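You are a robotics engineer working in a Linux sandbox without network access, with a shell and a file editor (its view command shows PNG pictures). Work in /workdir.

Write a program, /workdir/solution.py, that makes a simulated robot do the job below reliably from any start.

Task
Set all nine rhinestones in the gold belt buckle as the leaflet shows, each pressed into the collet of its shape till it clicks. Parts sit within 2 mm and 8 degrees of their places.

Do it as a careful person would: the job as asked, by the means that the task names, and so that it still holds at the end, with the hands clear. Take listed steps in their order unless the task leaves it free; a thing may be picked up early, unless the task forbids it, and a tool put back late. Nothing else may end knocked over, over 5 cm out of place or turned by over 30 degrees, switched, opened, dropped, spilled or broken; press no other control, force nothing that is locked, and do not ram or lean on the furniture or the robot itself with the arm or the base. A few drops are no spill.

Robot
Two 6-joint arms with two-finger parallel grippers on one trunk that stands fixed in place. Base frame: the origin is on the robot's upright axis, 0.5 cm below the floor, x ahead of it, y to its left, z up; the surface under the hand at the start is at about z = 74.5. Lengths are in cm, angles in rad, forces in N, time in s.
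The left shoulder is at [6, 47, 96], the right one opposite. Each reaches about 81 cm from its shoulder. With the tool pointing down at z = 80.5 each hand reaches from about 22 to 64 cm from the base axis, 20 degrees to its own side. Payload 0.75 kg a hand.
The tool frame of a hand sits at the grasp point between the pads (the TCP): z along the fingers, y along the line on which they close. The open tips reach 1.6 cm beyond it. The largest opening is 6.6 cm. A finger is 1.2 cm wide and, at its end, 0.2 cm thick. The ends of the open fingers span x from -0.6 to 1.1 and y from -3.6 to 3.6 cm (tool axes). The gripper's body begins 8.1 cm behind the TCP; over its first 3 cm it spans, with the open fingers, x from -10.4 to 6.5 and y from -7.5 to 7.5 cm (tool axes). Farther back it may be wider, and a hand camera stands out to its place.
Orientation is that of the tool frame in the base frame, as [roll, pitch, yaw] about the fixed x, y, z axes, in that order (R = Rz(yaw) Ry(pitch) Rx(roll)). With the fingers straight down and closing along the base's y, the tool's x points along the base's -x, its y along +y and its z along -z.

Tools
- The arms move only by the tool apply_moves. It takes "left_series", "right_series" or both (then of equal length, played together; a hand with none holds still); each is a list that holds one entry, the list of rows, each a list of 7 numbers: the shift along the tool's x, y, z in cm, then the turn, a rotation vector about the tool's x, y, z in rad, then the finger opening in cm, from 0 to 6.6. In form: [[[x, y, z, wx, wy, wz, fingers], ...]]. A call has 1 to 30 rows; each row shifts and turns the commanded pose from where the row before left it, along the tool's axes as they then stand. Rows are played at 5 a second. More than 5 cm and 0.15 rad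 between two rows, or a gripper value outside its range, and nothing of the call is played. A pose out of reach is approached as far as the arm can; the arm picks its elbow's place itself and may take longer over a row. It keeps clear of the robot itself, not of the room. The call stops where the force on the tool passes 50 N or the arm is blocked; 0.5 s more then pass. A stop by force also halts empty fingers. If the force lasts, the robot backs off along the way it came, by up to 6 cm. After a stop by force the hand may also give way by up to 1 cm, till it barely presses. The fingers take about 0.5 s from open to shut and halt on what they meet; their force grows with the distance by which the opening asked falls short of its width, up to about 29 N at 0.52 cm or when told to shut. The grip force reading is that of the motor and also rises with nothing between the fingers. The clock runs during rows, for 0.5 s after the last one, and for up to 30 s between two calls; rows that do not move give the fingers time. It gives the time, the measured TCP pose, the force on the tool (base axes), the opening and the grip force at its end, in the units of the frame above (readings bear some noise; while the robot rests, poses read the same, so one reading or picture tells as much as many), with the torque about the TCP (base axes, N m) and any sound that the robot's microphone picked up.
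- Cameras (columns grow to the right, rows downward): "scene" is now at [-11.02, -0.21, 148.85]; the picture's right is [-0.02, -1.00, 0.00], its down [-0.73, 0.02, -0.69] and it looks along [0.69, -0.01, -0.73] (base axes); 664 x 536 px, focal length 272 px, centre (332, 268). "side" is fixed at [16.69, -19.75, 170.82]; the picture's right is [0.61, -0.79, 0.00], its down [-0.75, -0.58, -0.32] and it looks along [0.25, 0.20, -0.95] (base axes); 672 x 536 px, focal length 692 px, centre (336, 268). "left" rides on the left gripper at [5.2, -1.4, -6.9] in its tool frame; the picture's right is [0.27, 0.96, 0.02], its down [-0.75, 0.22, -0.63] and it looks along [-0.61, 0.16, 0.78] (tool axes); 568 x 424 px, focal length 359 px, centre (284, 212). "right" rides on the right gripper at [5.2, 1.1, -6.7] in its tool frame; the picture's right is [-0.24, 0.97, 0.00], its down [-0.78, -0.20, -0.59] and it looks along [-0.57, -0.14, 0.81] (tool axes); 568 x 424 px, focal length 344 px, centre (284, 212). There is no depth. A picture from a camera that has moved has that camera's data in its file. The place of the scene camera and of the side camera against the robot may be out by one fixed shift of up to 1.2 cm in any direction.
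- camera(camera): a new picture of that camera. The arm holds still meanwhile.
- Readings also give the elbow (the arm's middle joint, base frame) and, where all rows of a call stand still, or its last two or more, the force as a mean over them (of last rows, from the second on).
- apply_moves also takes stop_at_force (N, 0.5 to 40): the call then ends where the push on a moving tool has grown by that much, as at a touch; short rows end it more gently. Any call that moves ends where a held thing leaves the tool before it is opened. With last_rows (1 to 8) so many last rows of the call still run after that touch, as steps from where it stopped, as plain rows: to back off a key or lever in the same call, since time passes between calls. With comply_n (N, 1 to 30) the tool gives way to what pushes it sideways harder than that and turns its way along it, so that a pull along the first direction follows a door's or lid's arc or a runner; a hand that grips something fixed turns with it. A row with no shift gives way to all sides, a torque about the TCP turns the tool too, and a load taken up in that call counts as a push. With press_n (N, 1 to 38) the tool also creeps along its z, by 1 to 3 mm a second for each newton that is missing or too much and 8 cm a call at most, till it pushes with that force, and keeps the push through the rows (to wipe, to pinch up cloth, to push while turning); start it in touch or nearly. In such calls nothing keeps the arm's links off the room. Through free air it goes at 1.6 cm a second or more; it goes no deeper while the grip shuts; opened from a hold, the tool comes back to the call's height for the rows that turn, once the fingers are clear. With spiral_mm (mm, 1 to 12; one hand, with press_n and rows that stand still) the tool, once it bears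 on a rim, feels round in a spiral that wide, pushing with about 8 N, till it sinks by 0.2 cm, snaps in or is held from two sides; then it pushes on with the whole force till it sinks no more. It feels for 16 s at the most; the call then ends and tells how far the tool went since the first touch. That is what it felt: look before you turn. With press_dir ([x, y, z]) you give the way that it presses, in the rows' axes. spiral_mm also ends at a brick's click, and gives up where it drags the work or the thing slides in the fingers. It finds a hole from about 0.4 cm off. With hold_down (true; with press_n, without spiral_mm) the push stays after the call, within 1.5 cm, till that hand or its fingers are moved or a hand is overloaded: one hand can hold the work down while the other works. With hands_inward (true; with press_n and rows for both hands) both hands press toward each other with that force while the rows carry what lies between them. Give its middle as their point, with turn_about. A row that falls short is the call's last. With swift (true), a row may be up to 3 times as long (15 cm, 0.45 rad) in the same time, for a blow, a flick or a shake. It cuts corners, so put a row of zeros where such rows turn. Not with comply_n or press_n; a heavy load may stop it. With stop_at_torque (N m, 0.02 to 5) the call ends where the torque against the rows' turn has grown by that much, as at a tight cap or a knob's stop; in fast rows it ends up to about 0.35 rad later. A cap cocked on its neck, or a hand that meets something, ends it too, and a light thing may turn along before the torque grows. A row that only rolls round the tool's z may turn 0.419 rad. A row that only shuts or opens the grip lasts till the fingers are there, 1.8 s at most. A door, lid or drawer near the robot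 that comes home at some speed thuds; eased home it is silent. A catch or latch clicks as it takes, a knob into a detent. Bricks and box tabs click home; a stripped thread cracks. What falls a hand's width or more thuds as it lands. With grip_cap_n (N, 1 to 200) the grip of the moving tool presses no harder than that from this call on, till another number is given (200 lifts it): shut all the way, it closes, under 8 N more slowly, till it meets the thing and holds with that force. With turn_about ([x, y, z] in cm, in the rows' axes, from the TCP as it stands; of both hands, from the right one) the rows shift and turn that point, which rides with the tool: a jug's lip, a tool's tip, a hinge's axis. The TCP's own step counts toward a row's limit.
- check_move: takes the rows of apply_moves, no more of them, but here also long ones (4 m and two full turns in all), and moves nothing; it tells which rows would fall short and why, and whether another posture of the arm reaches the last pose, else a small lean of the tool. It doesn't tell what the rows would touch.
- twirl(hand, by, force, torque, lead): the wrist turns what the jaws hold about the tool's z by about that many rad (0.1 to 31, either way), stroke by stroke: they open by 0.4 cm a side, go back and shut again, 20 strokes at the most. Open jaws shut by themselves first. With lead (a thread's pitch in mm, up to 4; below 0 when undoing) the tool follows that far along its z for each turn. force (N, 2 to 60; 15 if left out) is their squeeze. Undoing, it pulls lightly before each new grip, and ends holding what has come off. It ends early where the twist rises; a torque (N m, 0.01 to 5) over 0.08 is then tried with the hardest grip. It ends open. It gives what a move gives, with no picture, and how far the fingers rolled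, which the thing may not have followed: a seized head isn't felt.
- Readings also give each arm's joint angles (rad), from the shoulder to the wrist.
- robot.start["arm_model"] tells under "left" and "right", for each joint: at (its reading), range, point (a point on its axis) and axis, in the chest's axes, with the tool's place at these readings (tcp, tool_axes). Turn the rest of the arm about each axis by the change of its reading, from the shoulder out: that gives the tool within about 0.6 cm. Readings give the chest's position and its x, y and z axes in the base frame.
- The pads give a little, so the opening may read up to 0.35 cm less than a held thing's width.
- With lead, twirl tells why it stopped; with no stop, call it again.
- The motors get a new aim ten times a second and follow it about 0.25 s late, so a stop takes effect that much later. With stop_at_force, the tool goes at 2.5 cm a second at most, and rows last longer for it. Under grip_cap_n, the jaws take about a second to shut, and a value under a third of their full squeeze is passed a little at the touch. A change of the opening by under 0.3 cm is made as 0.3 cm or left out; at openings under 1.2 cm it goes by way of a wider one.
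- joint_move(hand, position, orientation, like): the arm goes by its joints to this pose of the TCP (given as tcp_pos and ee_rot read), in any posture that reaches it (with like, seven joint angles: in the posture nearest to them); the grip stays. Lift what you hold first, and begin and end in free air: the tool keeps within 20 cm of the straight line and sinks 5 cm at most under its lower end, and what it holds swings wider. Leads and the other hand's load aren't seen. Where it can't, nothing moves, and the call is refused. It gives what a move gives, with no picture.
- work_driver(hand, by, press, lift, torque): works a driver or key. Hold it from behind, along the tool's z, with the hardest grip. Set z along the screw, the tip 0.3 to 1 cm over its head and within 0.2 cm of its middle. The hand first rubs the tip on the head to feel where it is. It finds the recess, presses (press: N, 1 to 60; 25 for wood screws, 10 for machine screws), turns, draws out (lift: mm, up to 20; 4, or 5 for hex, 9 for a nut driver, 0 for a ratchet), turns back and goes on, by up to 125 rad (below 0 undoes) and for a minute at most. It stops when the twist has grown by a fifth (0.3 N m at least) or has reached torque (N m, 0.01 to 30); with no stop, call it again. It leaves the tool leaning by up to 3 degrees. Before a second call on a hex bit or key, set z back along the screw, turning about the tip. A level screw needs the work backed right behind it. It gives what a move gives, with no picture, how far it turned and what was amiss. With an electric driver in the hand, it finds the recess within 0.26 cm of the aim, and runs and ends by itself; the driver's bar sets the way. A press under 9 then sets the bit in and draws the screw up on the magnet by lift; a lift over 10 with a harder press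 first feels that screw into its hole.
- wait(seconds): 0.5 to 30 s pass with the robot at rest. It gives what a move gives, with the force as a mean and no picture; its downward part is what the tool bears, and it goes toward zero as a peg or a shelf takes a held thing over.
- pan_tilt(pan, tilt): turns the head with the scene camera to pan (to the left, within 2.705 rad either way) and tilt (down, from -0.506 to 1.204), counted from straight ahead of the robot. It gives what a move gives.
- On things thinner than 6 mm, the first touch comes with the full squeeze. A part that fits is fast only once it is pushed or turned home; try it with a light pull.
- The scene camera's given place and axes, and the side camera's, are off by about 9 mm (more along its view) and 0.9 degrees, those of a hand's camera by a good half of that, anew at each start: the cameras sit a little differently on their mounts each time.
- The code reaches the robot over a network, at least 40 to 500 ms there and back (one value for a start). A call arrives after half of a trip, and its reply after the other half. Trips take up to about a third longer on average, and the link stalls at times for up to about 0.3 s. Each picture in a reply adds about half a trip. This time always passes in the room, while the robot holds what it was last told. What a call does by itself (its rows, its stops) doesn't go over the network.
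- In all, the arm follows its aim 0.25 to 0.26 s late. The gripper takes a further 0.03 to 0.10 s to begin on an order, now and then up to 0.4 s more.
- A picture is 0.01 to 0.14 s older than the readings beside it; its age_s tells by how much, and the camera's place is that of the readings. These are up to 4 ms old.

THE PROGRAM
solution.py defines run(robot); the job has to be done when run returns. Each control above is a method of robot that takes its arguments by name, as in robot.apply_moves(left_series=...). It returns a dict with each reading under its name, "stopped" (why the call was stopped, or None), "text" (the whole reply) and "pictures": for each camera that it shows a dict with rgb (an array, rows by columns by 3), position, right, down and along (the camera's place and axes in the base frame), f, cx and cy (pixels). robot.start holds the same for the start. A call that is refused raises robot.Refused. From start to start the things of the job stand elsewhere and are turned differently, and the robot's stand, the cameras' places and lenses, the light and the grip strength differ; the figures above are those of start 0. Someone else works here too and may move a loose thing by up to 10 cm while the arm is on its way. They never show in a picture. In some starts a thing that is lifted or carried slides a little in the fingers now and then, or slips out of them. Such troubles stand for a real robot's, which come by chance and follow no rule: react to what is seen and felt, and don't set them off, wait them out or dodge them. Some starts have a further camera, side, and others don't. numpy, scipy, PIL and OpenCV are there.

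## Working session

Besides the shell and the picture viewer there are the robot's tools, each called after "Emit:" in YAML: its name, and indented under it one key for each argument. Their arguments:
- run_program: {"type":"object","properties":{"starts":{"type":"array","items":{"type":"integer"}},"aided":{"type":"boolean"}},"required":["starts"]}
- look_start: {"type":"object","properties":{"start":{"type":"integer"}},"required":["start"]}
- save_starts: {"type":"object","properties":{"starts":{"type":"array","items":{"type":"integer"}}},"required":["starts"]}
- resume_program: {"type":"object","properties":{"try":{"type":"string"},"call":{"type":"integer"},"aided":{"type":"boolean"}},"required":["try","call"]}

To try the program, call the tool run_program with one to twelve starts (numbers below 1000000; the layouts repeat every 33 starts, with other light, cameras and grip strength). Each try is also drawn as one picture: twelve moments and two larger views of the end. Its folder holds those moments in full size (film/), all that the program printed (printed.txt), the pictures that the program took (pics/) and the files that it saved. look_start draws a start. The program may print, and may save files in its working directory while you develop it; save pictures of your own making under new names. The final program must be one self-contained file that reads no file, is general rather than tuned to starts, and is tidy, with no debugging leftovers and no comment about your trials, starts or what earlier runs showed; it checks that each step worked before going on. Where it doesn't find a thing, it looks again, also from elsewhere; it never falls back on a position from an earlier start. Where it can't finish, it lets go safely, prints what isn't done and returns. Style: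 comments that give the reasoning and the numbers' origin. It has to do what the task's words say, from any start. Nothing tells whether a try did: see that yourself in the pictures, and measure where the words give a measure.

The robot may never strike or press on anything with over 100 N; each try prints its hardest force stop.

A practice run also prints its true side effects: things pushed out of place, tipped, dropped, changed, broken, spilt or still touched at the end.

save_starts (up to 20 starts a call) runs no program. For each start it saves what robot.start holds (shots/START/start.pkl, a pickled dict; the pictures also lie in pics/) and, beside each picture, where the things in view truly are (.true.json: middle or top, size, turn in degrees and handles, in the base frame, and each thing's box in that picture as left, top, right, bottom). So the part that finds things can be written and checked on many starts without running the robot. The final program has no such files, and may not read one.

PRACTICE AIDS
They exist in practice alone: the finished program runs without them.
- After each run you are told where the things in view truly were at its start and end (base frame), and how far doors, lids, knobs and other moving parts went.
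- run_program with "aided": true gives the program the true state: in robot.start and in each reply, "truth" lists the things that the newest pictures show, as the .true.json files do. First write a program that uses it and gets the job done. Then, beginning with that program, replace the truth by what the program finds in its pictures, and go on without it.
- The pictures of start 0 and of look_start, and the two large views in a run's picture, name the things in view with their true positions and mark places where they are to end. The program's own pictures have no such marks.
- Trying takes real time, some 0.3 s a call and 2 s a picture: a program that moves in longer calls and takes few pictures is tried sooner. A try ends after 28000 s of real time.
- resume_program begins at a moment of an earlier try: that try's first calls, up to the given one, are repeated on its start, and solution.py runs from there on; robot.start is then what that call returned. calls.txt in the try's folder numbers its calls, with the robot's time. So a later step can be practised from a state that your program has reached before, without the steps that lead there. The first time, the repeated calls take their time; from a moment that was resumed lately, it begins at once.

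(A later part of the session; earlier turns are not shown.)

View /workdir/dev/m.png

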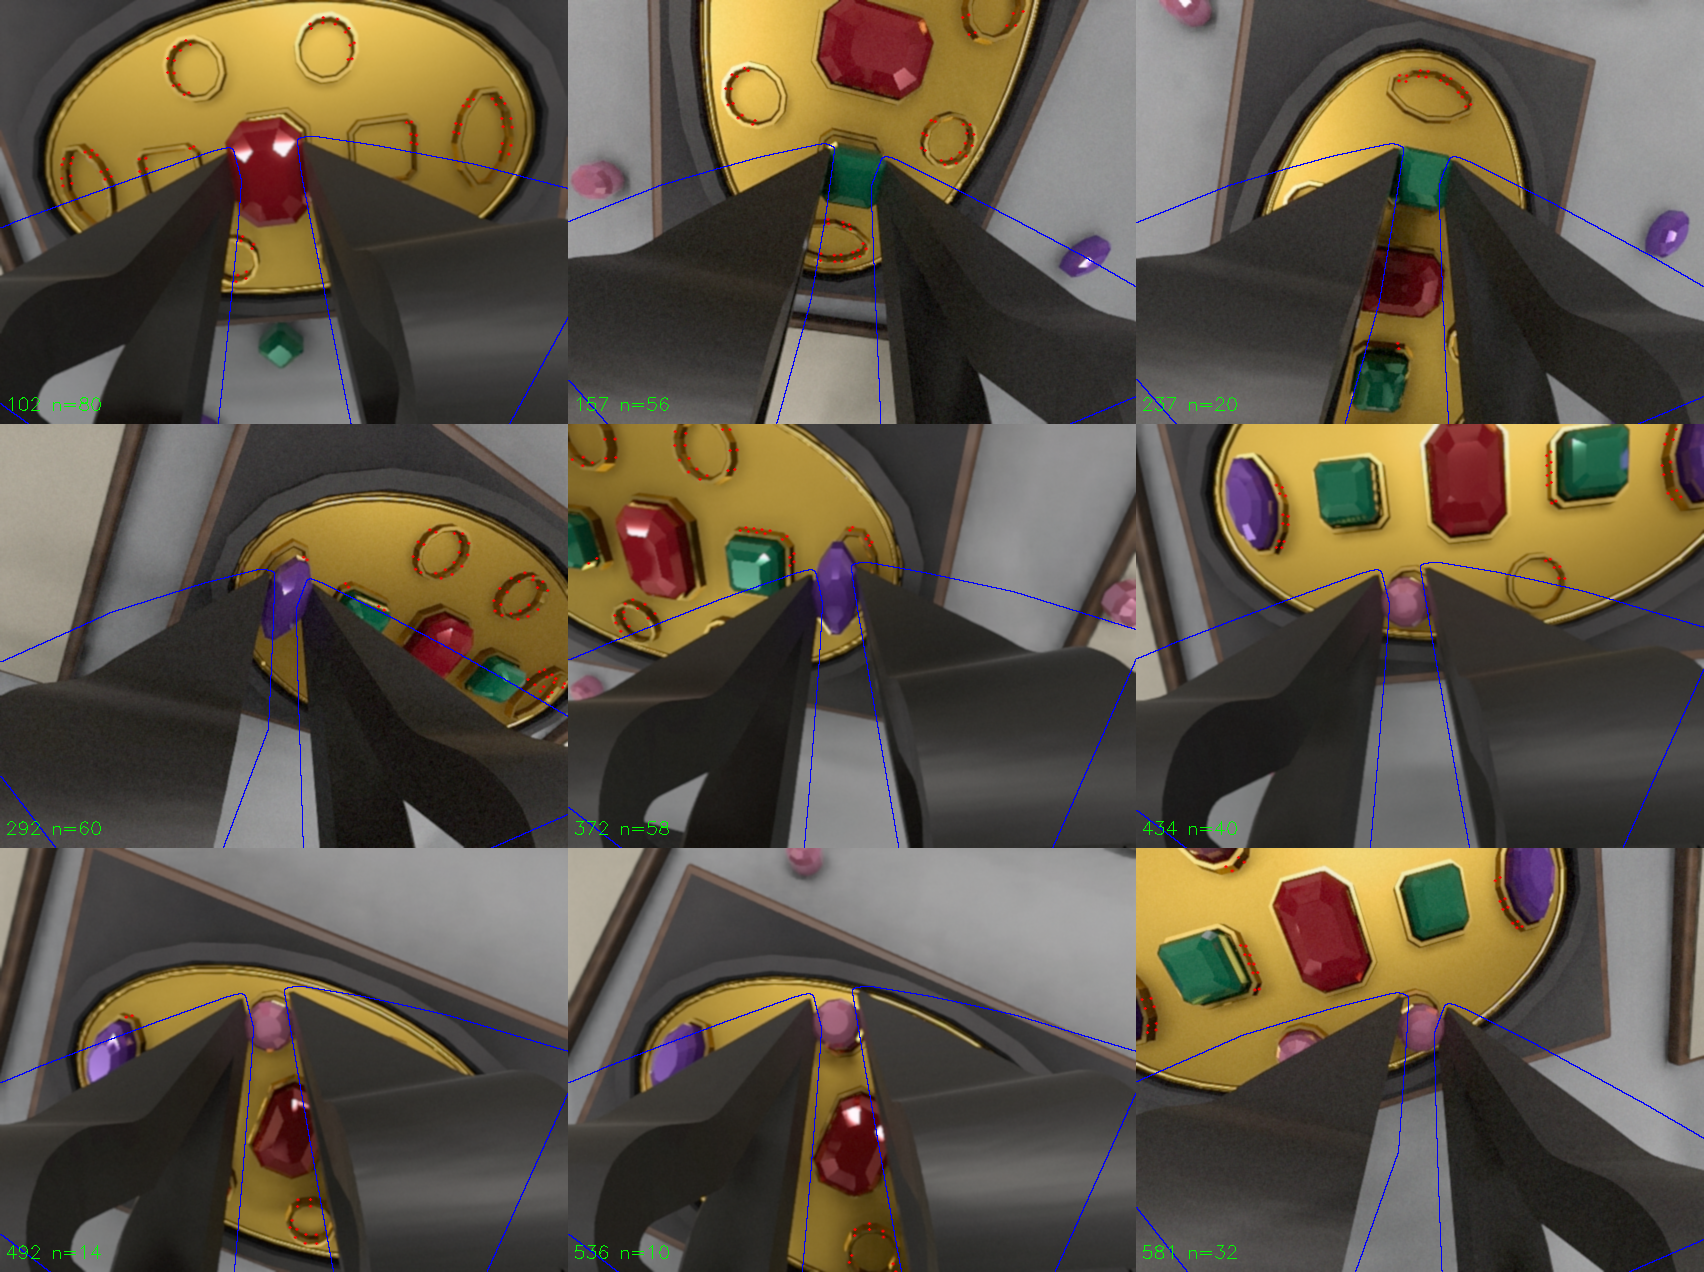

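```bash
cd /workdir && ls -la . src dev && cat build.sh && wc -l src/*.py && cat src/10_geometry.py src/20_shapes.py
```

```text
.:
total 100
drwxr-xr-x  8 agent agent  4096 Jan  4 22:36 .
drwxr-xr-x 22 root  root   4096 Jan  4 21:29 ..
-rwxr-xr-x  1 agent agent   267 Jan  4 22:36 build.sh
drwxr-xr-x  2 agent agent  4096 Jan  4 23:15 dev
drwxr-xr-x  2 agent agent  4096 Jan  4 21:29 pics
drwxr-xr-x 17 agent agent  4096 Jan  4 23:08 runs
drwxr-xr-x 22 agent agent  4096 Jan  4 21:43 shots
-rw-r--r--  1 agent agent 64670 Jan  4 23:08 solution.py
drwxr-xr-x  2 agent agent  4096 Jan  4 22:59 src
drwxr-xr-x  3 agent agent  4096 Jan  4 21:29 start0

dev:
total 126368
drwxr-xr-x 2 agent agent     4096 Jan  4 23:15 .
drwxr-xr-x 8 agent agent     4096 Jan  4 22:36 ..
-rw-r--r-- 1 agent agent      756 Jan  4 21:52 a1.py
-rw-r--r-- 1 agent agent      997 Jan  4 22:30 a10.py
-rw-r--r-- 1 agent agent      716 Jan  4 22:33 a11.py
-rw-r--r-- 1 agent agent     1114 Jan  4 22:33 a12.py
-rw-r--r-- 1 agent agent     1773 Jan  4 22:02 a2.py
-rw-r--r-- 1 agent agent     3926 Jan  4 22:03 a3.py
-rw-r--r-- 1 agent agent     1840 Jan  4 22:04 a4.py
-rw-r--r-- 1 agent agent      892 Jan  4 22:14 a5.py
-rw-r--r-- 1 agent agent     2759 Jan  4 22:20 a6.py
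-rw-r--r-- 1 agent agent     3604 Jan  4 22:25 a7.py
-rw-r--r-- 1 agent agent     1312 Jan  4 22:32 a7b.py
-rw-r--r-- 1 agent agent     1121 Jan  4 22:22 a8.py
-rw-r--r-- 1 agent agent     1678 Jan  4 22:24 a9.py
-rw-r--r-- 1 agent agent     3774 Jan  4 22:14 base.py
-rw-r--r-- 1 agent agent     1489 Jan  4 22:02 bm.py
-rw-r--r-- 1 agent agent     1679 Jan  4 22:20 cal.pkl
-rw-r--r-- 1 agent agent     1509 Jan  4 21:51 e1.py
-rw-r--r-- 1 agent agent     2068 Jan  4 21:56 e2.py
-rw-r--r-- 1 agent agent     1509 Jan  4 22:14 e3.py
-rw-r--r-- 1 agent agent     4459 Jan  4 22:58 hooks.py
-rw-r--r-- 1 agent agent     1106 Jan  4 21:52 kin.py
-rw-r--r-- 1 agent agent  3605021 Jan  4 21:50 leaf.png
-rw-r--r-- 1 agent agent     1767 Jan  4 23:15 load.py
-rw-r--r-- 1 agent agent  2809966 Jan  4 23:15 m.png
-rw-r--r-- 1 agent agent      554 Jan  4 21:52 mont.py
-rw-r--r-- 1 agent agent  3191452 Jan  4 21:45 scenes0.png
-rw-r--r-- 1 agent agent  3243972 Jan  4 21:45 scenes1.png
-rw-r--r-- 1 agent agent  3150426 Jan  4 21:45 scenes2.png
-rw-r--r-- 1 agent agent      597 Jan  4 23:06 state.py
-rw-r--r-- 1 agent agent      996 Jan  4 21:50 survey.py
-rw-r--r-- 1 agent agent     1086 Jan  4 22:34 t1.py
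-rw-r--r-- 1 agent agent      501 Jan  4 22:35 t2.py
-rw-r--r-- 1 agent agent      967 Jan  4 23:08 t3.py
-rw-r--r-- 1 agent agent      600 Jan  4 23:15 t4.py
-rw-r--r-- 1 agent agent 63884869 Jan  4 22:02 views.pkl
-rw-r--r-- 1 agent agent 49365725 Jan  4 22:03 views2.pkl

src:
total 76
drwxr-xr-x 2 agent agent  4096 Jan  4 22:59 .
drwxr-xr-x 8 agent agent  4096 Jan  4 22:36 ..
-rw-r--r-- 1 agent agent  3595 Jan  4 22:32 10_geometry.py
-rw-r--r-- 1 agent agent  4987 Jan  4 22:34 20_shapes.py
-rw-r--r-- 1 agent agent  3179 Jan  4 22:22 30_picture.py
-rw-r--r-- 1 agent agent  7216 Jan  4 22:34 40_buckle.py
-rw-r--r-- 1 agent agent  6104 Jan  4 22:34 50_stonefit.py
-rw-r--r-- 1 agent agent 10457 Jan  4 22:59 60_arm.py
-rw-r--r-- 1 agent agent  6159 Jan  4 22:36 70_bench.py
-rw-r--r-- 1 agent agent 15671 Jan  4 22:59 80_job.py
#!/bin/bash
# build.sh [final|extra.py]
cd /workdir
if [ "$1" = final ]; then cat src/*.py | grep -v '#DEV$' > solution.py; else cat src/*.py dev/hooks.py $1 > solution.py; fi
python3 -c "compile(open('solution.py').read(),'solution.py','exec')" && wc -l solution.py
  112 src/10_geometry.py
  102 src/20_shapes.py
   70 src/30_picture.py
  126 src/40_buckle.py
  119 src/50_stonefit.py
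  213 src/60_arm.py
  132 src/70_bench.py
  315 src/80_job.py
 1189 total
import itertools

import cv2
import numpy as np
from scipy.ndimage import map_coordinates
from scipy.optimize import least_squares, minimize
from scipy.spatial import ConvexHull
from scipy.spatial.transform import Rotation

# ---------------------------------------------------------------------------
# Poses are 4 x 4 matrices; lengths are in cm, angles in rad.
# ---------------------------------------------------------------------------


def shift(x=0.0, y=0.0, z=0.0):
    pose = np.eye(4)
    pose[:3, 3] = x, y, z
    return pose


def about(axis, angle):
    """A turn about the axis 0, 1 or 2."""
    i, j = (axis + 1) % 3, (axis + 2) % 3
    pose = np.eye(4)
    pose[i, i] = pose[j, j] = np.cos(angle)
    pose[j, i] = np.sin(angle)
    pose[i, j] = -pose[j, i]
    return pose


def as_pose(vector):
    """Six numbers, a shift and a rotation vector, as a pose."""
    pose = shift(*vector[:3])
    pose[:3, :3] = cv2.Rodrigues(np.array(vector[3:], float))[0]
    return pose


def as_vector(pose):
    return np.r_[pose[:3, 3], Rotation.from_matrix(pose[:3, :3]).as_rotvec()]


def inverse(pose):
    back = np.eye(4)
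    back[:3, :3] = pose[:3, :3].T
    back[:3, 3] = -pose[:3, 3] @ pose[:3, :3]
    return back


def carry(pose, points):
    return np.asarray(points, float) @ pose[:3, :3].T + pose[:3, 3]


def unit(vectors):
    return vectors / np.maximum(np.linalg.norm(vectors, axis=-1, keepdims=True), 1e-9)


def at_height(points, z):
    points = np.asarray(points, float)
    return np.concatenate([points, np.full(points.shape[:-1] + (1,), z)], axis=-1)


def tilt_of(pose):
    return np.arccos(np.clip(pose[2, 2], -1, 1))


def yaw_of(pose):
    return np.arctan2(pose[1, 0], pose[0, 0])


def apart(a, b):
    """The level distance between two points."""
    return np.hypot(a[0] - b[0], a[1] - b[1])


def pointing(heading, lean):
    """The tool's turn with its x (the camera's side) toward heading and the
    fingers pointing down, leaning toward that side by lean."""
    return about(2, heading) @ about(0, np.pi) @ about(1, lean)


# ---------------------------------------------------------------------------
# The arm's links, as robot.start["arm_model"] gives them. The six joints are
# counted the right arm's way round for both arms.
# ---------------------------------------------------------------------------

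SHOULDER = {"left": np.array([6.0, 47.0, 96.0]), "right": np.array([6.0, -47.0, 96.0])}
UPPER_ARM, FOREARM, HAND = 30.58, 30.0, 20.0
CRANK = 0.1957  # the elbow sits this far round from the upper arm's own line


def forward(side, q):
    upper = about(2, q[0]) @ about(1, q[1] + CRANK)
    elbow = SHOULDER[side] + UPPER_ARM * upper[:3, 2]
    wrist = shift(*elbow) @ about(2, q[0]) @ about(1, q[1] + q[2]) @ shift(z=FOREARM)
    return wrist @ about(2, q[3]) @ about(1, q[4]) @ about(2, q[5]) @ shift(z=HAND)


def joints_for(side, tool):
    """The elbow-up, wrist-down joint angles for a tool pose; None if too far."""
    wrist = tool[:3, 3] - HAND * tool[:3, 2] - SHOULDER[side]
    span = np.linalg.norm(wrist)
    cosine = (span ** 2 - UPPER_ARM ** 2 - FOREARM ** 2) / (2 * UPPER_ARM * FOREARM)
    if abs(cosine) > 1:
        return None
    bend = np.arccos(cosine)
    waist = np.arctan2(wrist[1], wrist[0])
    upper = np.arccos(wrist[2] / span) - np.arctan2(FOREARM * np.sin(bend), UPPER_ARM + FOREARM * cosine)
    m = (about(2, waist) @ about(1, upper + bend)).T @ tool
    return np.array([waist, upper - CRANK, bend + CRANK, np.arctan2(m[1, 2], m[0, 2]),
                     tilt_of(m), np.arctan2(m[2, 1], -m[2, 0])])


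# ---------------------------------------------------------------------------
# Shapes, measured with the hand cameras for a buckle 16.25 cm long. Buckle,
# block and stones share one scale, which the program measures anew.
# The buckle's x runs along it; its origin is the middle of its face.
# ---------------------------------------------------------------------------

BUCKLE = np.array([8.12, 4.91])  # half axes
BLOCK = np.array([9.7, 6.4])  # half sides of the block that cradles it
FACE_HEIGHT = 2.7  # of the buckle's face over the table
WALL, FLARE, WALL_WIDTH = 0.383, 0.06, 0.198  # a collet's wall
GIRDLE, STONE_HEIGHT = 0.79, 1.2  # a stone's sides are upright as far as the girdle
MIDDLE = np.array([0.0, 0.0, 0.55])  # of a stone, from the middle of its flat back


def octagon(a, b, corner):
    half = np.array([[a, b - corner], [a - corner, b], [corner - a, b], [-a, b - corner]])
    return np.r_[half, -half]


def navette(width, flank, tip):
    half = np.array([[width, 0], flank, tip, [-tip[0], tip[1]], [-flank[0], flank[1]]])
    return np.r_[half, -half]


def circle(count):
    angles = (np.arange(count) + 0.5) * 2 * np.pi / count
    return np.c_[np.cos(angles), np.sin(angles)]


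def mirrored(x, y):
    return sorted(set(itertools.product((x, -x), (y, -y))))


class Kind:
    """One cut of stone and its collets.

    colour: hue, its tolerance and the least saturation of a pixel;
    saturation: the range of a whole stone's upper quartile, which parts red from pink;
    turns: in how many ways it fits its collet;
    faces: directions (degrees) of the sides to grip it by, each with a cost."""

    def __init__(self, name, colour, saturation, foot, collet, places, turns, faces):
        self.name, self.colour, self.saturation = name, colour, saturation
        self.foot, self.collet, self.places = foot, collet, places
        self.turns = np.arange(turns) * 2 * np.pi / turns
        self.faces = [(np.radians(angle) + turn, cost) for turn in self.turns for angle, cost in faces]
        self.area = ConvexHull(foot).volume
        self.corners = np.r_[at_height(foot, 0.0), at_height(foot, GIRDLE),
                             at_height(0.8 * foot, 1.02), at_height(0.5 * foot, STONE_HEIGHT)]
        self.hull = ConvexHull(self.corners)


# In the leaflet's order. A pointed stone's ends are only 3 mm wide: a poor grip.
KINDS = [
    Kind("oblong red", (355, 14, 0.36), (0.64, 1.1), octagon(1.04, 1.51, 0.47),
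         octagon(1.084, 1.561, 0.502), mirrored(0, 0), 2, [(0, 0), (90, 0)]),
    Kind("square green", (145, 45, 0.22), (0.4, 1.1), octagon(0.85, 0.85, 0.19),
         octagon(0.894, 0.894, 0.213), mirrored(3.519, 0), 4, [(0, 0)]),
    Kind("pointed purple", (270, 28, 0.28), (0.42, 1.1), navette(0.66, [0.49, 0.765], [0.135, 1.275]),
         navette(0.702, [0.539, 0.775], [0.174, 1.32]), mirrored(6.5625, 0), 2,
         [(-12.3, 0), (12.3, 0), (90, 1.5)]),
    Kind("round pink", (335, 24, 0.22), (0.33, 0.68), 0.707 * circle(12),
         0.752 * circle(12), mirrored(1.997, 3.233), 12, [(0, 0)]),
]


def wall_cuts():
    """Cuts through the collets' walls, about every 0.3 cm. Gives each cut's four
    corners (inner foot, inner top, outer top, outer foot) and the wall's direction."""
    cuts, directions = [], []
    for kind in KINDS:
        for place, (a, b) in itertools.product(kind.places, zip(kind.collet, np.roll(kind.collet, -1, 0))):
            along = unit(b - a)
            outward = np.outer([0, FLARE, WALL_WIDTH, WALL_WIDTH], [along[1], -along[0]])
            count = max(1, int(np.linalg.norm(b - a) / 0.3))
            for point in np.linspace(a, b, count + 2)[1:-1]:
                cuts.append(np.c_[point + place + outward, [0, WALL, WALL, 0]])
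                directions.append([*along, 0])
    return np.array(cuts), np.array(directions)


CUTS, CUT_DIRECTIONS = wall_cuts()

# The hand, in the tool's axes. A finger is a wedge; each row gives a z, the
# wedge's x from and to, and its y from and to, beyond half the opening.
FINGER = np.array([[1.58, -0.15, 0.85, 0.0, 0.2], [1.2, -0.3, 1.0, 0.03, 0.4],
                   [0.6, -0.6, 1.15, 0.08, 0.7], [0.0, -0.85, 1.35, 0.12, 1.0],
                   [-1.0, -1.3, 1.7, 0.2, 1.5], [-2.0, -1.7, 2.0, 0.28, 1.95],
                   [-3.0, -2.1, 2.3, 0.35, 2.4], [-4.7, -2.85, 2.85, 0.5, 2.8]])
FINGER_POINTS = np.array([(x, y, z) for z, x0, x1, y0, y1 in FINGER
                          for x in np.linspace(x0, x1, 3) for y in (y0, y1)])
TIP = np.array([0.35, 0.0, 1.58])
BODY = np.array([*itertools.product((-2.5, 2.5), (-7.5, -4, 0, 4, 7.5), (-7.6,)),  # the rail
                 *itertools.product((-10.5, -8, -5.5), (-2.3, 0, 2.3), (-9.6, -13.7)),  # the rear bracket
                 *itertools.product((4, 6.6), (-2.8, 0, 2.8), (-6.3, -9.3)),  # the camera
                 *itertools.product((-4, 4), (-4, 4), (-13, -22))])  # the wrist


def finger(opening, sign):
    return (FINGER_POINTS + [0, opening / 2, 0]) * [1, sign, 1]
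```

```bash
cd /workdir && cat src/30_picture.py src/40_buckle.py
```

```text
# ---------------------------------------------------------------------------
# Pictures
# ---------------------------------------------------------------------------


def sample(image, pixels, order=1):
    """The image's values at pixels (..., 2); zero outside it."""
    return map_coordinates(image, [pixels[..., 1], pixels[..., 0]], order=order)


def disc(radius):
    return cv2.getStructuringElement(cv2.MORPH_ELLIPSE, (2 * radius + 1, 2 * radius + 1))


def colour_cast(rgb):
    """A camera's gain per colour, from the near-grey pixels (table, block, paper)."""
    pixels = rgb[::3, ::3].reshape(-1, 3).astype(np.float32)
    top = pixels.max(1)
    grey = pixels[(pixels.min(1) > 0.7 * top) & (top > 50) & (top < 245)]
    if len(grey) < 100:
        return np.ones(3, np.float32)
    return np.median(grey / grey.mean(1, keepdims=True), axis=0)


class Picture:
    """A white-balanced picture and the pose of its camera (right, down, along)."""

    def __init__(self, data, cast):
        self.rgb = cv2.GaussianBlur(np.asarray(data["rgb"], np.float32) / cast, (0, 0), 0.6)
        self.hue, self.saturation, self.value = cv2.split(cv2.cvtColor(self.rgb, cv2.COLOR_RGB2HSV))
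        self.f = data["f"]
        self.centre = np.array([data["cx"], data["cy"]]) - 0.5  # a pixel's middle is its index
        self.pose = shift(*data["position"])
        axes = np.array([data["right"], data["down"], data["along"]]).T
        self.pose[:3, :3] = Rotation.from_matrix(axes).as_matrix()
        self.fingers = np.zeros(self.hue.shape, np.uint8)  # where either finger shows
        self.near_finger = self.fingers.copy()  # the one that can hide a held stone
        self.tool = None  # a hand camera's tool pose

    def project(self, points):
        local = carry(inverse(self.pose), points)
        return local[..., :2] / np.maximum(local[..., 2:], 0.2) * self.f + self.centre

    def rays(self, pixels):
        return unit(at_height((pixels - self.centre) / self.f, 1.0) @ self.pose[:3, :3].T)

    def on_level(self, pixels, z):
        """Where the rays through pixels meet the level z (far away if they don't)."""
        rays = self.rays(pixels)
        return self.pose[:3, 3] + rays * (z - self.pose[2, 3]) / np.minimum(rays[..., 2:], -1e-3)

    def pixels_per_cm(self, point):
        return self.f / max(carry(inverse(self.pose), point)[2], 0.2)

    def plan(self, image, frame, half, step):
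        """The image laid out on the x-y plane of frame, rows along its y."""
        x, y = np.meshgrid(*(np.arange(-round(h / step), round(h / step) + 1) * step for h in half))
        pixels = self.project(carry(frame, at_height(np.dstack([x, y]), 0.0)))
        return cv2.remap(image.astype(np.float32), pixels.astype(np.float32), None, cv2.INTER_LINEAR)

    def coloured(self, hue, within, saturation):
        off = np.abs((self.hue - hue + 180) % 360 - 180)
        # Under 14 grey levels of colour, the hue of a dark pixel is only grain.
        strong = (self.saturation > saturation) & (self.saturation * self.value > 14)
        return ((off < within) & strong).astype(np.uint8)

    def gold(self):
        return self.coloured(43, 17, 0.45)


# ---------------------------------------------------------------------------
# The buckle and the leaflet in a picture
# ---------------------------------------------------------------------------


def spot_buckle(picture, level):
    """The rough pose of a gold oval of the buckle's size on a dark ground, or None."""
    step, half = 0.2, np.array([30.0, 50.0])
    frame = shift(50.0, 0.0, level)  # all of the table that the arms reach
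    gold = (picture.plan(picture.gold(), frame, half, step) > 0.5).astype(np.uint8)
    gold = cv2.morphologyEx(cv2.morphologyEx(gold, cv2.MORPH_CLOSE, disc(2)), cv2.MORPH_OPEN, disc(3))
    best, best_score = None, 0.0
    for contour in cv2.findContours(gold, cv2.RETR_LIST, cv2.CHAIN_APPROX_NONE)[0]:
        m = cv2.moments(cv2.convexHull(contour))
        if m["m00"] * step ** 2 < 50:
            continue
        spread, axes = np.linalg.eigh(np.array([[m["mu20"], m["mu11"]], [m["mu11"], m["mu02"]]]) / m["m00"])
        size = 2 * step * np.sqrt(spread[::-1])  # an ellipse's half axes are twice its deviations
        along = axes[:, 1] * (-1 if axes[1, 1] > 0 else 1)
        pose = frame @ shift(*(np.array([m["m10"], m["m01"]]) / m["m00"] * step - half))
        pose = pose @ about(2, np.arctan2(along[1], along[0]))
        inside, around = (np.median(sample(picture.value, picture.project(carry(pose, at_height(ring, 0)))))
                          for ring in (0.7 * size * circle(60), (size + 0.7) * circle(60)))
        # The leaflet's drawings are ovals too, but darker than the paper round them.
        score = 0.3 + (inside - around) / (inside + around + 1) - 2 * np.abs(np.log(size / BUCKLE)).max()
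        if score > best_score:
            best, best_score = pose, score
    return best


def lock_on_buckle(picture, guess, scale):
    """Draws a pose that is up to 2 cm off to within a few pixels: first by the gold
    oval's edge, then by the collets' rims, on pictures that are less and less blurred."""
    gold = cv2.morphologyEx(picture.gold(), cv2.MORPH_CLOSE, disc(2))
    middle = picture.project(guess[:3, 3])
    contours = cv2.findContours(gold, cv2.RETR_EXTERNAL, cv2.CHAIN_APPROX_NONE)[0]
    if not contours:
        return guess
    oval = np.zeros_like(gold)
    cv2.fillPoly(oval, [max(contours, key=lambda c: cv2.pointPolygonTest(cv2.convexHull(c), middle, True))], 1)
    light = np.log(picture.rgb[..., :2].mean(2) + 20)
    edges = np.minimum(np.hypot(cv2.Sobel(light, -1, 1, 0), cv2.Sobel(light, -1, 0, 1)), 0.6)
    edges *= cv2.erode(oval, disc(6))
    rim, walls = at_height(BUCKLE * circle(200), 0) * scale, CUTS.mean(1) * scale
    units = np.array([1, 1, 1, 1 / 8, 1 / 8, 1 / 8])  # a turn counts as far as it moves the buckle's ends

    def mean_at(image, points, x):
        pixels = picture.project(carry(guess @ as_pose(x * units), points))
        return sample(image, np.clip(pixels, 0, np.array(image.shape[::-1]) - 1)).mean()

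    def mismatch(x, soft_oval, soft_edges, grow):
        step = mean_at(soft_oval, rim / grow, x) - mean_at(soft_oval, rim * grow, x)
        return 0.003 * x @ x - step - mean_at(soft_edges, walls, x)

    x = np.zeros(6)
    for blur, oval_weight, edge_weight in ((14, 1, 0), (7, 1, 1), (3.5, 0.2, 3), (2, 0.2, 3)):
        soft = (oval_weight * cv2.GaussianBlur(oval.astype(float), (0, 0), blur),
                edge_weight * cv2.GaussianBlur(edges.astype(float), (0, 0), blur), 1 + 0.006 * blur)
        x = minimize(mismatch, x, soft, method="BFGS", options={"eps": 1e-3, "maxiter": 40}).x
    return guess @ as_pose(x * units)


def wall_edges(picture, pose, scale, reach):
    """Seeks the collets' edges within reach pixels of where pose puts them. Gives the
    model's points, the edges' normals in the picture, and where along these they lie."""
    cuts = picture.project(carry(pose, CUTS * scale))
    along = unit(picture.project(carry(pose, (CUTS[:, 1] + 0.05 * CUT_DIRECTIONS) * scale)) - cuts[:, 1])
    normals = along[:, ::-1] * [-1, 1]
    normals *= np.sign(((cuts[:, 2] - cuts[:, 1]) * normals).sum(1))[:, None]
    across = (cuts * normals[:, None]).sum(2)
    # A wall's side shows as a dark band; its two edges part only if it is 3 pixels wide.
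    shown = np.diff(across, axis=1)[:, ::2] > 3
    bare = cv2.erode(cv2.morphologyEx(picture.gold(), cv2.MORPH_CLOSE, disc(7)) & ~picture.fingers, disc(2))
    shown = np.repeat(shown & (sample(bare, cuts, 0) > 0).reshape(-1, 2, 2).all(2), 2, axis=1)
    offsets = np.arange(-reach - 0.7, reach + 0.71, 0.1)
    light = sample(picture.rgb[..., :2].mean(2), cuts[:, :, None] + normals[:, None, None] * offsets[:, None])
    steps = (light[..., 14:] - light[..., :-14]) * np.array([-1, 1, -1, 1])[:, None]
    if reach > 2:  # a wide search could mix up the edges, so it moves a cut's edges together
        steps = np.repeat((steps * shown[..., None]).sum(1, keepdims=True), 4, axis=1)
    best = steps.argmax(2)
    cut, edge = np.nonzero(shown & (steps.max(2) > 8) & (best > 0) & (best < steps.shape[2] - 1))
    return CUTS[cut, edge] * scale, normals[cut], across[cut, edge] + offsets[7:-7][best[cut, edge]]


def fit_buckle(picture, guess, scale, spread):
    """The buckle's pose from its collets' edges, or None if they don't bear it out.
    spread tells how far it may be from guess: three shifts and three turns."""
    def errors(x, points, normals, found):
        pixels = picture.project(carry(guess @ as_pose(x * spread), points))
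        return np.r_[(pixels * normals).sum(1) - found, x]

    x = np.zeros(6)
    for reach in (7, 5, 3, 1.8):
        edges = wall_edges(picture, guess @ as_pose(x * spread), scale, reach)
        if len(edges[0]) < 40:
            return None
        result = least_squares(errors, x, args=edges, loss="cauchy", f_scale=0.7)
        x = result.x
    log("fit_buckle", len(edges[0]), np.median(np.abs(result.fun)), x * spread)  #DEV
    # A true fit is good to a fifth of a pixel; chance edges lie about one pixel off.
    return guess @ as_pose(x * spread) if np.median(np.abs(result.fun)) < 0.45 else None


# The leaflet leans back at 70 degrees. Its dark drawings, on a card 42 cm wide:
# middle (from the middle of its foot) and half sides.
LEAFLET_SLOPE = np.radians(70)
DRAWINGS = np.array([[12.4, 7.1, 6.7, 4.3], [-2.5, 7.8, 6.7, 3.4], [-14.7, 20, 4.4, 2.2], [-4.9, 18.9, 5.4, 4.4]])


def spot_leaflet(picture, buckle):
    """The pose of the leaflet's foot, from its coloured drawings on white paper."""
    colourful = cv2.GaussianBlur(np.clip(picture.saturation, 0.12, 0.45), (0, 0), 1.0).astype(float)
    rings = np.array([[d[:2] + (d[2:] + grow) * circle(20) for d in DRAWINGS] for grow in (-0.9, 0.9)])
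    rings = carry(about(0, LEAFLET_SLOPE), at_height(rings, 0))

    def foot(x):
        return shift(*(buckle[:3, 3] + [x[0], x[1], -FACE_HEIGHT])) @ about(2, x[2] - np.pi / 2)

    def mismatch(x):
        inside, outside = sample(colourful, picture.project(carry(foot(x), rings * x[3])))
        return (outside - inside).mean()

    grid = itertools.product(np.arange(8, 23, 1.5), np.arange(-18, 19, 1.5), np.arange(-0.36, 0.4, 0.12), (0.95, 1.02))
    return foot(minimize(mismatch, min(grid, key=mismatch), method="Nelder-Mead").x)
```

```bash
cd /workdir && cat src/50_stonefit.py src/60_arm.py
```

```text
# ---------------------------------------------------------------------------
# A stone's pose from its outline
# ---------------------------------------------------------------------------


def blobs(picture, kind):
    """The patches of a kind's colour, as (middle pixel, area, pixels)."""
    mask = cv2.morphologyEx(picture.coloured(*kind.colour), cv2.MORPH_OPEN, np.ones((2, 2)))
    # Highlights split a stone's colour, so patches two pixels apart count as one.
    count, labels, boxes, _ = cv2.connectedComponentsWithStats(cv2.dilate(mask, disc(1)))
    found = []
    for label in range(1, count):
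        x, y, width, height, _ = boxes[label]
        box = np.s_[y:y + height, x:x + width]
        rows, columns = np.nonzero((labels[box] == label) & (mask[box] > 0))
        rows, columns = rows + y, columns + x
        if kind.saturation[0] < np.percentile(picture.saturation[rows, columns], 75) < kind.saturation[1]:
            pixels = np.c_[columns, rows]
            found.append((pixels.mean(0), len(pixels), pixels))
    return found


def outline_of(picture, pixels, hidden):
    """Sub-pixel points on a patch's rim, leaving out what borders on hidden."""
    hull = cv2.convexHull(pixels.astype(np.int32))[:, 0].astype(float)
    hull = np.r_[hull, hull[:1]]
    run = np.r_[0, np.cumsum(np.linalg.norm(np.diff(hull, axis=0), axis=1))]
    steps = np.linspace(0, run[-1], 72, endpoint=False)
    points = np.c_[np.interp(steps, run, hull[:, 0]), np.interp(steps, run, hull[:, 1])]
    normals = unit(np.roll(points, -2, 0) - np.roll(points, 2, 0))[:, ::-1] * [1, -1]
    # The colour mask is good to two pixels; the edge is where the colour changes fastest.
    offsets = np.arange(-3.0, 3.01, 0.125)
    line = points[:, None] + normals[:, None] * offsets[:, None]
    colour = np.dstack([sample(picture.rgb[..., c], line) for c in range(3)])
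    change = colour[:, 12:] - colour[:, :-12]
    # Facets differ in brightness and the rim in colour, so brightness counts less.
    strength = np.linalg.norm(change - 0.7 * change.mean(2, keepdims=True), axis=2)
    best = strength.argmax(1)
    points = points + normals * offsets[6:-6][best, None]
    clear = sample(1.0 - hidden, points + 2 * normals) > 0.99
    return points[clear & (best > 0) & (best < strength.shape[1] - 1) & (strength.max(1) > 5)]


def outline_errors(corners, picture, outline):
    """How far (pixels) each outline point lies outside the picture of a convex body."""
    hull = picture.project(corners)
    hull = hull[cv2.convexHull(hull.astype(np.float32), returnPoints=False)[:, 0]]
    normals = unit(np.roll(hull, -1, 0) - hull)[:, ::-1] * [1, -1]
    return (outline @ normals.T - (hull * normals).sum(1)).max(1)


def plain_corners(kind, pose, picture):
    """The corners of those faces that show their colour. A face that the camera
    grazes within 16 degrees mirrors the table and may or may not be seen."""
    eye = carry(inverse(pose), picture.pose[:3, 3])
    facing = (unit(eye - kind.corners[kind.hull.simplices].mean(1)) * kind.hull.equations[:, :3]).sum(1)
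    return np.unique(kind.hull.simplices[facing > 0.28])


def fit_stone(kind, scale, sights, guess, spread, slack=0.0):
    """The pose at which a stone shows the outlines of sights [(picture, outline)], and
    the mean misfit in pixels. spread tells how far it may be from guess: three shifts
    and three turns about its middle, in base axes. Each picture may be slack pixels off."""
    middle = shift(*carry(guess, MIDDLE))
    corners = kind.corners * scale

    def pose_at(x):
        return middle @ as_pose(x[:6] * spread) @ inverse(middle) @ guess

    def misses(x, plain):
        placed, off = carry(pose_at(x), corners), []
        for (picture, outline), sure, slip in zip(sights, plain, x[6:].reshape(-1, 2) * slack):
            outer = outline_errors(placed, picture, outline + slip)
            inner = outline_errors(placed[sure], picture, outline + slip)
            off.append(np.maximum(outer, 0) + np.minimum(inner, 0))
        return np.concatenate(off)

    def errors(x, plain):
        # Beyond half a pixel, a point is more and more likely a facet's edge: its pull fades.
        off = misses(x, plain)
        return np.r_[np.sign(off) * np.sqrt(np.log1p((off / 0.5) ** 2)) * 0.6, x]

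    x = np.zeros(6 + 2 * len(sights))
    for _ in range(2):
        plain = [plain_corners(kind, pose_at(x), picture) for picture, _ in sights]
        x = least_squares(errors, x, args=(plain,), max_nfev=15, ftol=1e-3).x
    return pose_at(x), np.minimum(np.abs(misses(x, plain)), 3).mean()


def crossing(sights):
    """The point nearest to the rays through the middles of the outlines."""
    across = [np.eye(3) - np.outer(ray, ray) for ray in (p.rays(o.mean(0)) for p, o in sights)]
    return np.linalg.solve(sum(across), sum(a @ p.pose[:3, 3] for a, (p, _) in zip(across, sights)))


def fit_lying_stone(kind, scale, sights):
    """A loose stone's pose and misfit. It is taken to lie flat on its back unless
    another attitude (leaning, on a side, face down) fits clearly better."""
    middle = shift(*crossing(sights))

    def rough(pose):
        placed = carry(pose, kind.corners * scale)
        return sum(np.abs(outline_errors(placed, *sight)).mean() for sight in sights)

    def best_of(attitudes, tries, tilt):
        poses = [middle @ about(2, yaw) @ attitude @ shift(*-MIDDLE)
                 for attitude in attitudes for yaw in np.arange(0, 2 * np.pi, 0.27)]
        fits = [fit_stone(kind, scale, sights, pose, [0.5, 0.5, 0.5, tilt, tilt, 0.3], slack=1.0)
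                for pose in sorted(poses, key=rough)[:tries]]
        return min(fits, key=lambda fit: fit[1])

    flat = best_of([np.eye(4)], 2, 0.0)
    sides = [about(1, np.pi / 2) @ about(2, angle) for angle in (0, np.pi / 2)]
    other = min(best_of([np.eye(4)], 1, 0.3), best_of(sides, 4, 0.2), best_of([about(0, np.pi)], 1, 0.1),
                key=lambda fit: fit[1])
    log("lying", kind.name, flat[1], other[1], np.degrees(tilt_of(other[0])))  #DEV
    return other if other[1] < 0.7 * flat[1] - 0.05 else flat


# ---------------------------------------------------------------------------
# An arm. Its joints are soft and have friction, so each order is the wanted
# angle plus what the joint will trail by (from orders against readings).
# ---------------------------------------------------------------------------

FRICTION = np.array([0.005, 0.014, 0.007, 0.006, 0.006, 0.005])
STIFFNESS = np.array([100.0, 220.0, 170.0, 60.0, 80.0, 30.0])  # N m per rad
OPEN = 6.6
MOUNT_SPREAD = [0.4] * 3 + [0.01] * 3  # the stated errors of a hand camera's place
JOINT_SPREAD = [0.02] * 3 + [0.05] * 3  # of a joint's zero: the tool is 2 to 6 degrees off in all


class Setback(Exception):
    """A step didn't work out; the job looks again and goes on from what it sees."""


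def leeway(q):
    """How far the joints are from the ends of their use: the shoulder keeps 0.08 rad
    for pressing, the elbow stays bent, and the wrist away from straight."""
    if q is None:
        return -1.0
    return min(1.14 - q[1], q[2] - 0.5, 1.5 - abs(q[3]), q[4] - 0.3, 2.1 - q[4], 2.93 - abs(q[5]))


class Arm:
    def __init__(self, robot, side):
        self.robot, self.side = robot, side
        self.read(robot.start)
        self.aim = forward(side, self.joints)  # the pose last ordered
        self.grip = OPEN  # the opening last ordered
        self.offsets = np.zeros(6)  # true joint angles minus read ones
        self.trim = np.zeros(6)  # what descents at the present place were found to need
        self.casts = []
        self.given_mount = inverse(self.aim) @ Picture(robot.camera(camera=side)["pictures"][side], 1).pose
        self.mount = self.given_mount
        self.parked = False

    def read(self, reply):
        pose = shift(*reply[self.side + "_tcp_pos"])
        pose[:3, :3] = Rotation.from_euler("xyz", reply[self.side + "_ee_rot"]).as_matrix()
        self.joints = joints_for(self.side, pose)
        self.opening = reply[self.side + "_opening"]
        self.force = np.array(reply.get(self.side + "_mean force", reply[self.side + "_contact_force"]))
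        self.reply = reply
        dev_read(self, reply)  #DEV

    def tool_at(self, q):
        return forward(self.side, q + self.offsets)

    @property
    def tool(self):
        return self.tool_at(self.joints)

    def solve(self, tool):
        """The joint readings at which the tool truly has that pose; None if too far."""
        q = joints_for(self.side, tool)
        return None if q is None else q - self.offsets

    def sag(self, q):
        """The part of the arm's weight that its motors don't make up for."""
        wrist = carry(forward(self.side, q), [0, 0, -HAND])
        return np.array([0, -0.027 * apart(wrist, SHOULDER[self.side]) / 55, -0.006, 0, -0.002, 0])

    def rows_to(self, goal):
        """Rows from the last order to goal. The robot rounds them, so the same
        rounding is made here, and what it leaves over goes into the next row."""
        way = as_vector(inverse(self.aim) @ goal)
        rows = []
        for left in range(1 + int(max(np.linalg.norm(way[:3]) / 4.9, np.linalg.norm(way[3:]) / 0.145)), 0, -1):
            step = as_vector(inverse(self.aim) @ goal) / left
            step = np.r_[step[:3].round(2), step[3:].round(3)]
            self.aim = self.aim @ as_pose(step)
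            rows.append([*step.tolist(), round(float(self.grip), 2)])
        return rows

    def send(self, rows):
        """Plays rows; tells why they were stopped, if they were."""
        for first in range(0, len(rows), 30):
            self.read(self.robot.apply_moves(**{self.side + "_series": [rows[first:first + 30]]}))
            if self.reply["stopped"]:
                return self.reply["stopped"]
        return None

    def order(self, angles):
        """Orders joint angles, one set a row, and lets the arm come to rest."""
        angles = [*angles, angles[-1], angles[-1]]
        stopped = self.send([row for q in angles for row in self.rows_to(forward(self.side, q + self.sag(q)))])
        dev_order(self, angles)  #DEV
        if stopped:
            # It isn't known how far the rows got: go up, and order a pose outright.
            self.aim = forward(self.side, self.joints + self.sag(self.joints))
            self.send(self.rows_to(shift(z=7) @ self.aim))
            self.reset_aim()
            raise Setback(f"the {self.side} arm stopped: {stopped}")

    def reset_aim(self):
        """Rows only add to the robot's aim; a joint move sets it, so it is known again."""
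        self.read(self.robot.joint_move(
            hand=self.side, position=self.aim[:3, 3].tolist(), like=self.reply[self.side + "_joint angles"],
            orientation=Rotation.from_matrix(self.aim[:3, :3]).as_euler("xyz").tolist()))

    def between(self, a, b):
        """Joint angles from a to b, at 2.5 cm and 0.12 rad a row: gentle on a held stone."""
        change = np.abs(b - a)
        way = np.linalg.norm((self.tool_at(a) - self.tool_at(b))[:3, 3])
        return np.linspace(a, b, 2 + int(max(way / 2.5, np.linalg.norm(change) / 0.12)))[1:]

    def through(self, corners):
        """Moves through sets of joint angles, pausing at each, as the arm follows 0.25 s late."""
        angles = []
        for a, b in zip([self.joints, *corners], corners):
            leg = self.between(a, b) + FRICTION * np.clip((b - a) / 0.004, -1, 1)
            angles += [*leg, leg[-1]]
        self.order(angles)

        self.grip = opening
        self.send([[0, 0, 0, 0, 0, 0, round(float(opening), 2)]] * 4)  # the fingers may start 0.5 s late

    def over(self, goal, height):
        """Joint angles with the fingertips straight over their place at goal. The hand
        swings about the tips on the way, 2 degrees a cm, so that every joint slides one
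        way all through a descent: then friction holds each back alike every time."""
        tip = carry(goal, TIP)
        frame = shift(*tip) @ about(2, np.arctan2(*(tip - SHOULDER[self.side])[1::-1]))
        q = self.solve(frame @ as_pose(np.array([0, 0, 1, 0.02, -0.025, 0]) * height) @ inverse(frame) @ goal)
        if leeway(q) < -0.08:
            raise Setback("the place is out of reach")
        return q

    def descend(self, goal, heights):
        """Goes down through heights over goal; first up, if the hand is under the first."""
        line = [self.over(goal, height) for height in heights]
        drag = FRICTION * np.sign(self.over(goal, 0) - self.over(goal, 1))
        angles = [q + drag + self.trim for q in line]
        if carry(self.tool, TIP)[2] < carry(goal, TIP)[2] + heights[0] - 0.5:
            angles = [line[0] - drag + self.trim] * 3 + angles
        self.order(angles)

    def miss(self, goal):
        return carry(self.tool, TIP) - carry(goal, TIP)

    def settle(self, goal, aside, above):
        """Repeats a descent, mending its orders, till it ends that near to goal."""
        for attempt in range(8):
            self.descend(goal, [2.0, 1.5, 1.0, 0.6, 0.3, 0.1, 0.0])
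            miss = self.miss(goal)
            log("  settle", attempt, miss, (self.trim * 1000).round())  #DEV
            if np.hypot(*miss[:2]) < aside and abs(miss[2]) < above:
                return
            self.trim = np.clip(self.trim + (0.7 if attempt else 1) * (self.over(goal, 0) - self.joints), -0.03, 0.03)

    def torques(self, point, force):
        """The joint torques (N m) with which the hand exerts force at point."""
        local = carry(inverse(self.tool), point)
        moved = np.array([carry(self.tool_at(self.joints + turn), local) for turn in 1e-4 * np.eye(6)])
        return (moved - point) @ force / 1e-4 / 100

    def press(self, forces):
        """Presses straight down with each of forces (N) in turn, till a click is heard.
        A lower order alone would push sideways as hard as down, so each joint is
        wound up by its own share, and the shares are mended by the force felt."""
        mend = np.zeros(3)
        for force in forces:
            wanted = np.array([0.0, 0.0, force])
            wound = self.joints - self.torques(carry(self.tool, TIP), wanted + mend) / STIFFNESS
            self.order([wound])
            log("  press", force, self.force, carry(self.tool, TIP), self.opening)  #DEV
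            if "snap" in self.reply["text"]:
                return True
            mend = np.clip(mend + 0.5 * (wanted - self.force), -8, 8)
        return False

    def photograph(self):
        data = self.robot.camera(camera=self.side)["pictures"][self.side]
        self.casts.append(colour_cast(data["rgb"]))
        picture = Picture(data, np.median(self.casts, axis=0).astype(np.float32))
        picture.tool, picture.joints = self.tool, self.joints
        picture.pose = picture.tool @ self.mount
        for sign in (-1, 1):
            outline = picture.project(carry(picture.tool, finger(self.opening, sign)))
            cv2.fillConvexPoly(picture.fingers, cv2.convexHull(outline.astype(np.int32)), 1)
        picture.fingers = cv2.dilate(picture.fingers, disc(3))
        dev_photo(self, picture, data)  #DEV
        return picture


def calibrate(arms, views, buckle):
    """Finds the joints' zeros and the cameras' mounts with which all views agree on one
    level buckle, and sets them. views: [(arm, joint readings, the pose of a buckle of
    scale 1 in the camera's axes)]. Gives the buckle's pose and scale, and each view's miss."""
    spread = np.array((JOINT_SPREAD + MOUNT_SPREAD) * len(arms) + [3, 3, 3, 0.1, 0.03])

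    def unpack(x):
        x = x * spread
        parts = {arm: (p[:6], as_pose(p[6:]) @ arm.given_mount) for arm, p in zip(arms, x[:-5].reshape(-1, 12))}
        return parts, buckle @ shift(*x[-5:-2]) @ about(2, x[-2]), 1 + x[-1]

    def misses(x):
        parts, pose, scale = unpack(x)
        return np.array([as_vector(inverse(pose) @ forward(arm.side, joints + parts[arm][0]) @ parts[arm][1]
                                   @ shift(*(scale - 1) * seen[:3, 3]) @ seen) * [1, 1, 1, 10, 10, 10]
                         for arm, joints, seen in views])

    # A view is good to about 0.04 cm and 0.004 rad.
    x = least_squares(lambda x: np.r_[misses(x).ravel() / 0.04, x], np.zeros(len(spread)),
                      loss="soft_l1", f_scale=1.5, ftol=1e-5).x
    parts, pose, scale = unpack(x)
    for arm in arms:
        arm.offsets, arm.mount = parts[arm]
    return pose, scale, np.linalg.norm(misses(x), axis=1)
```

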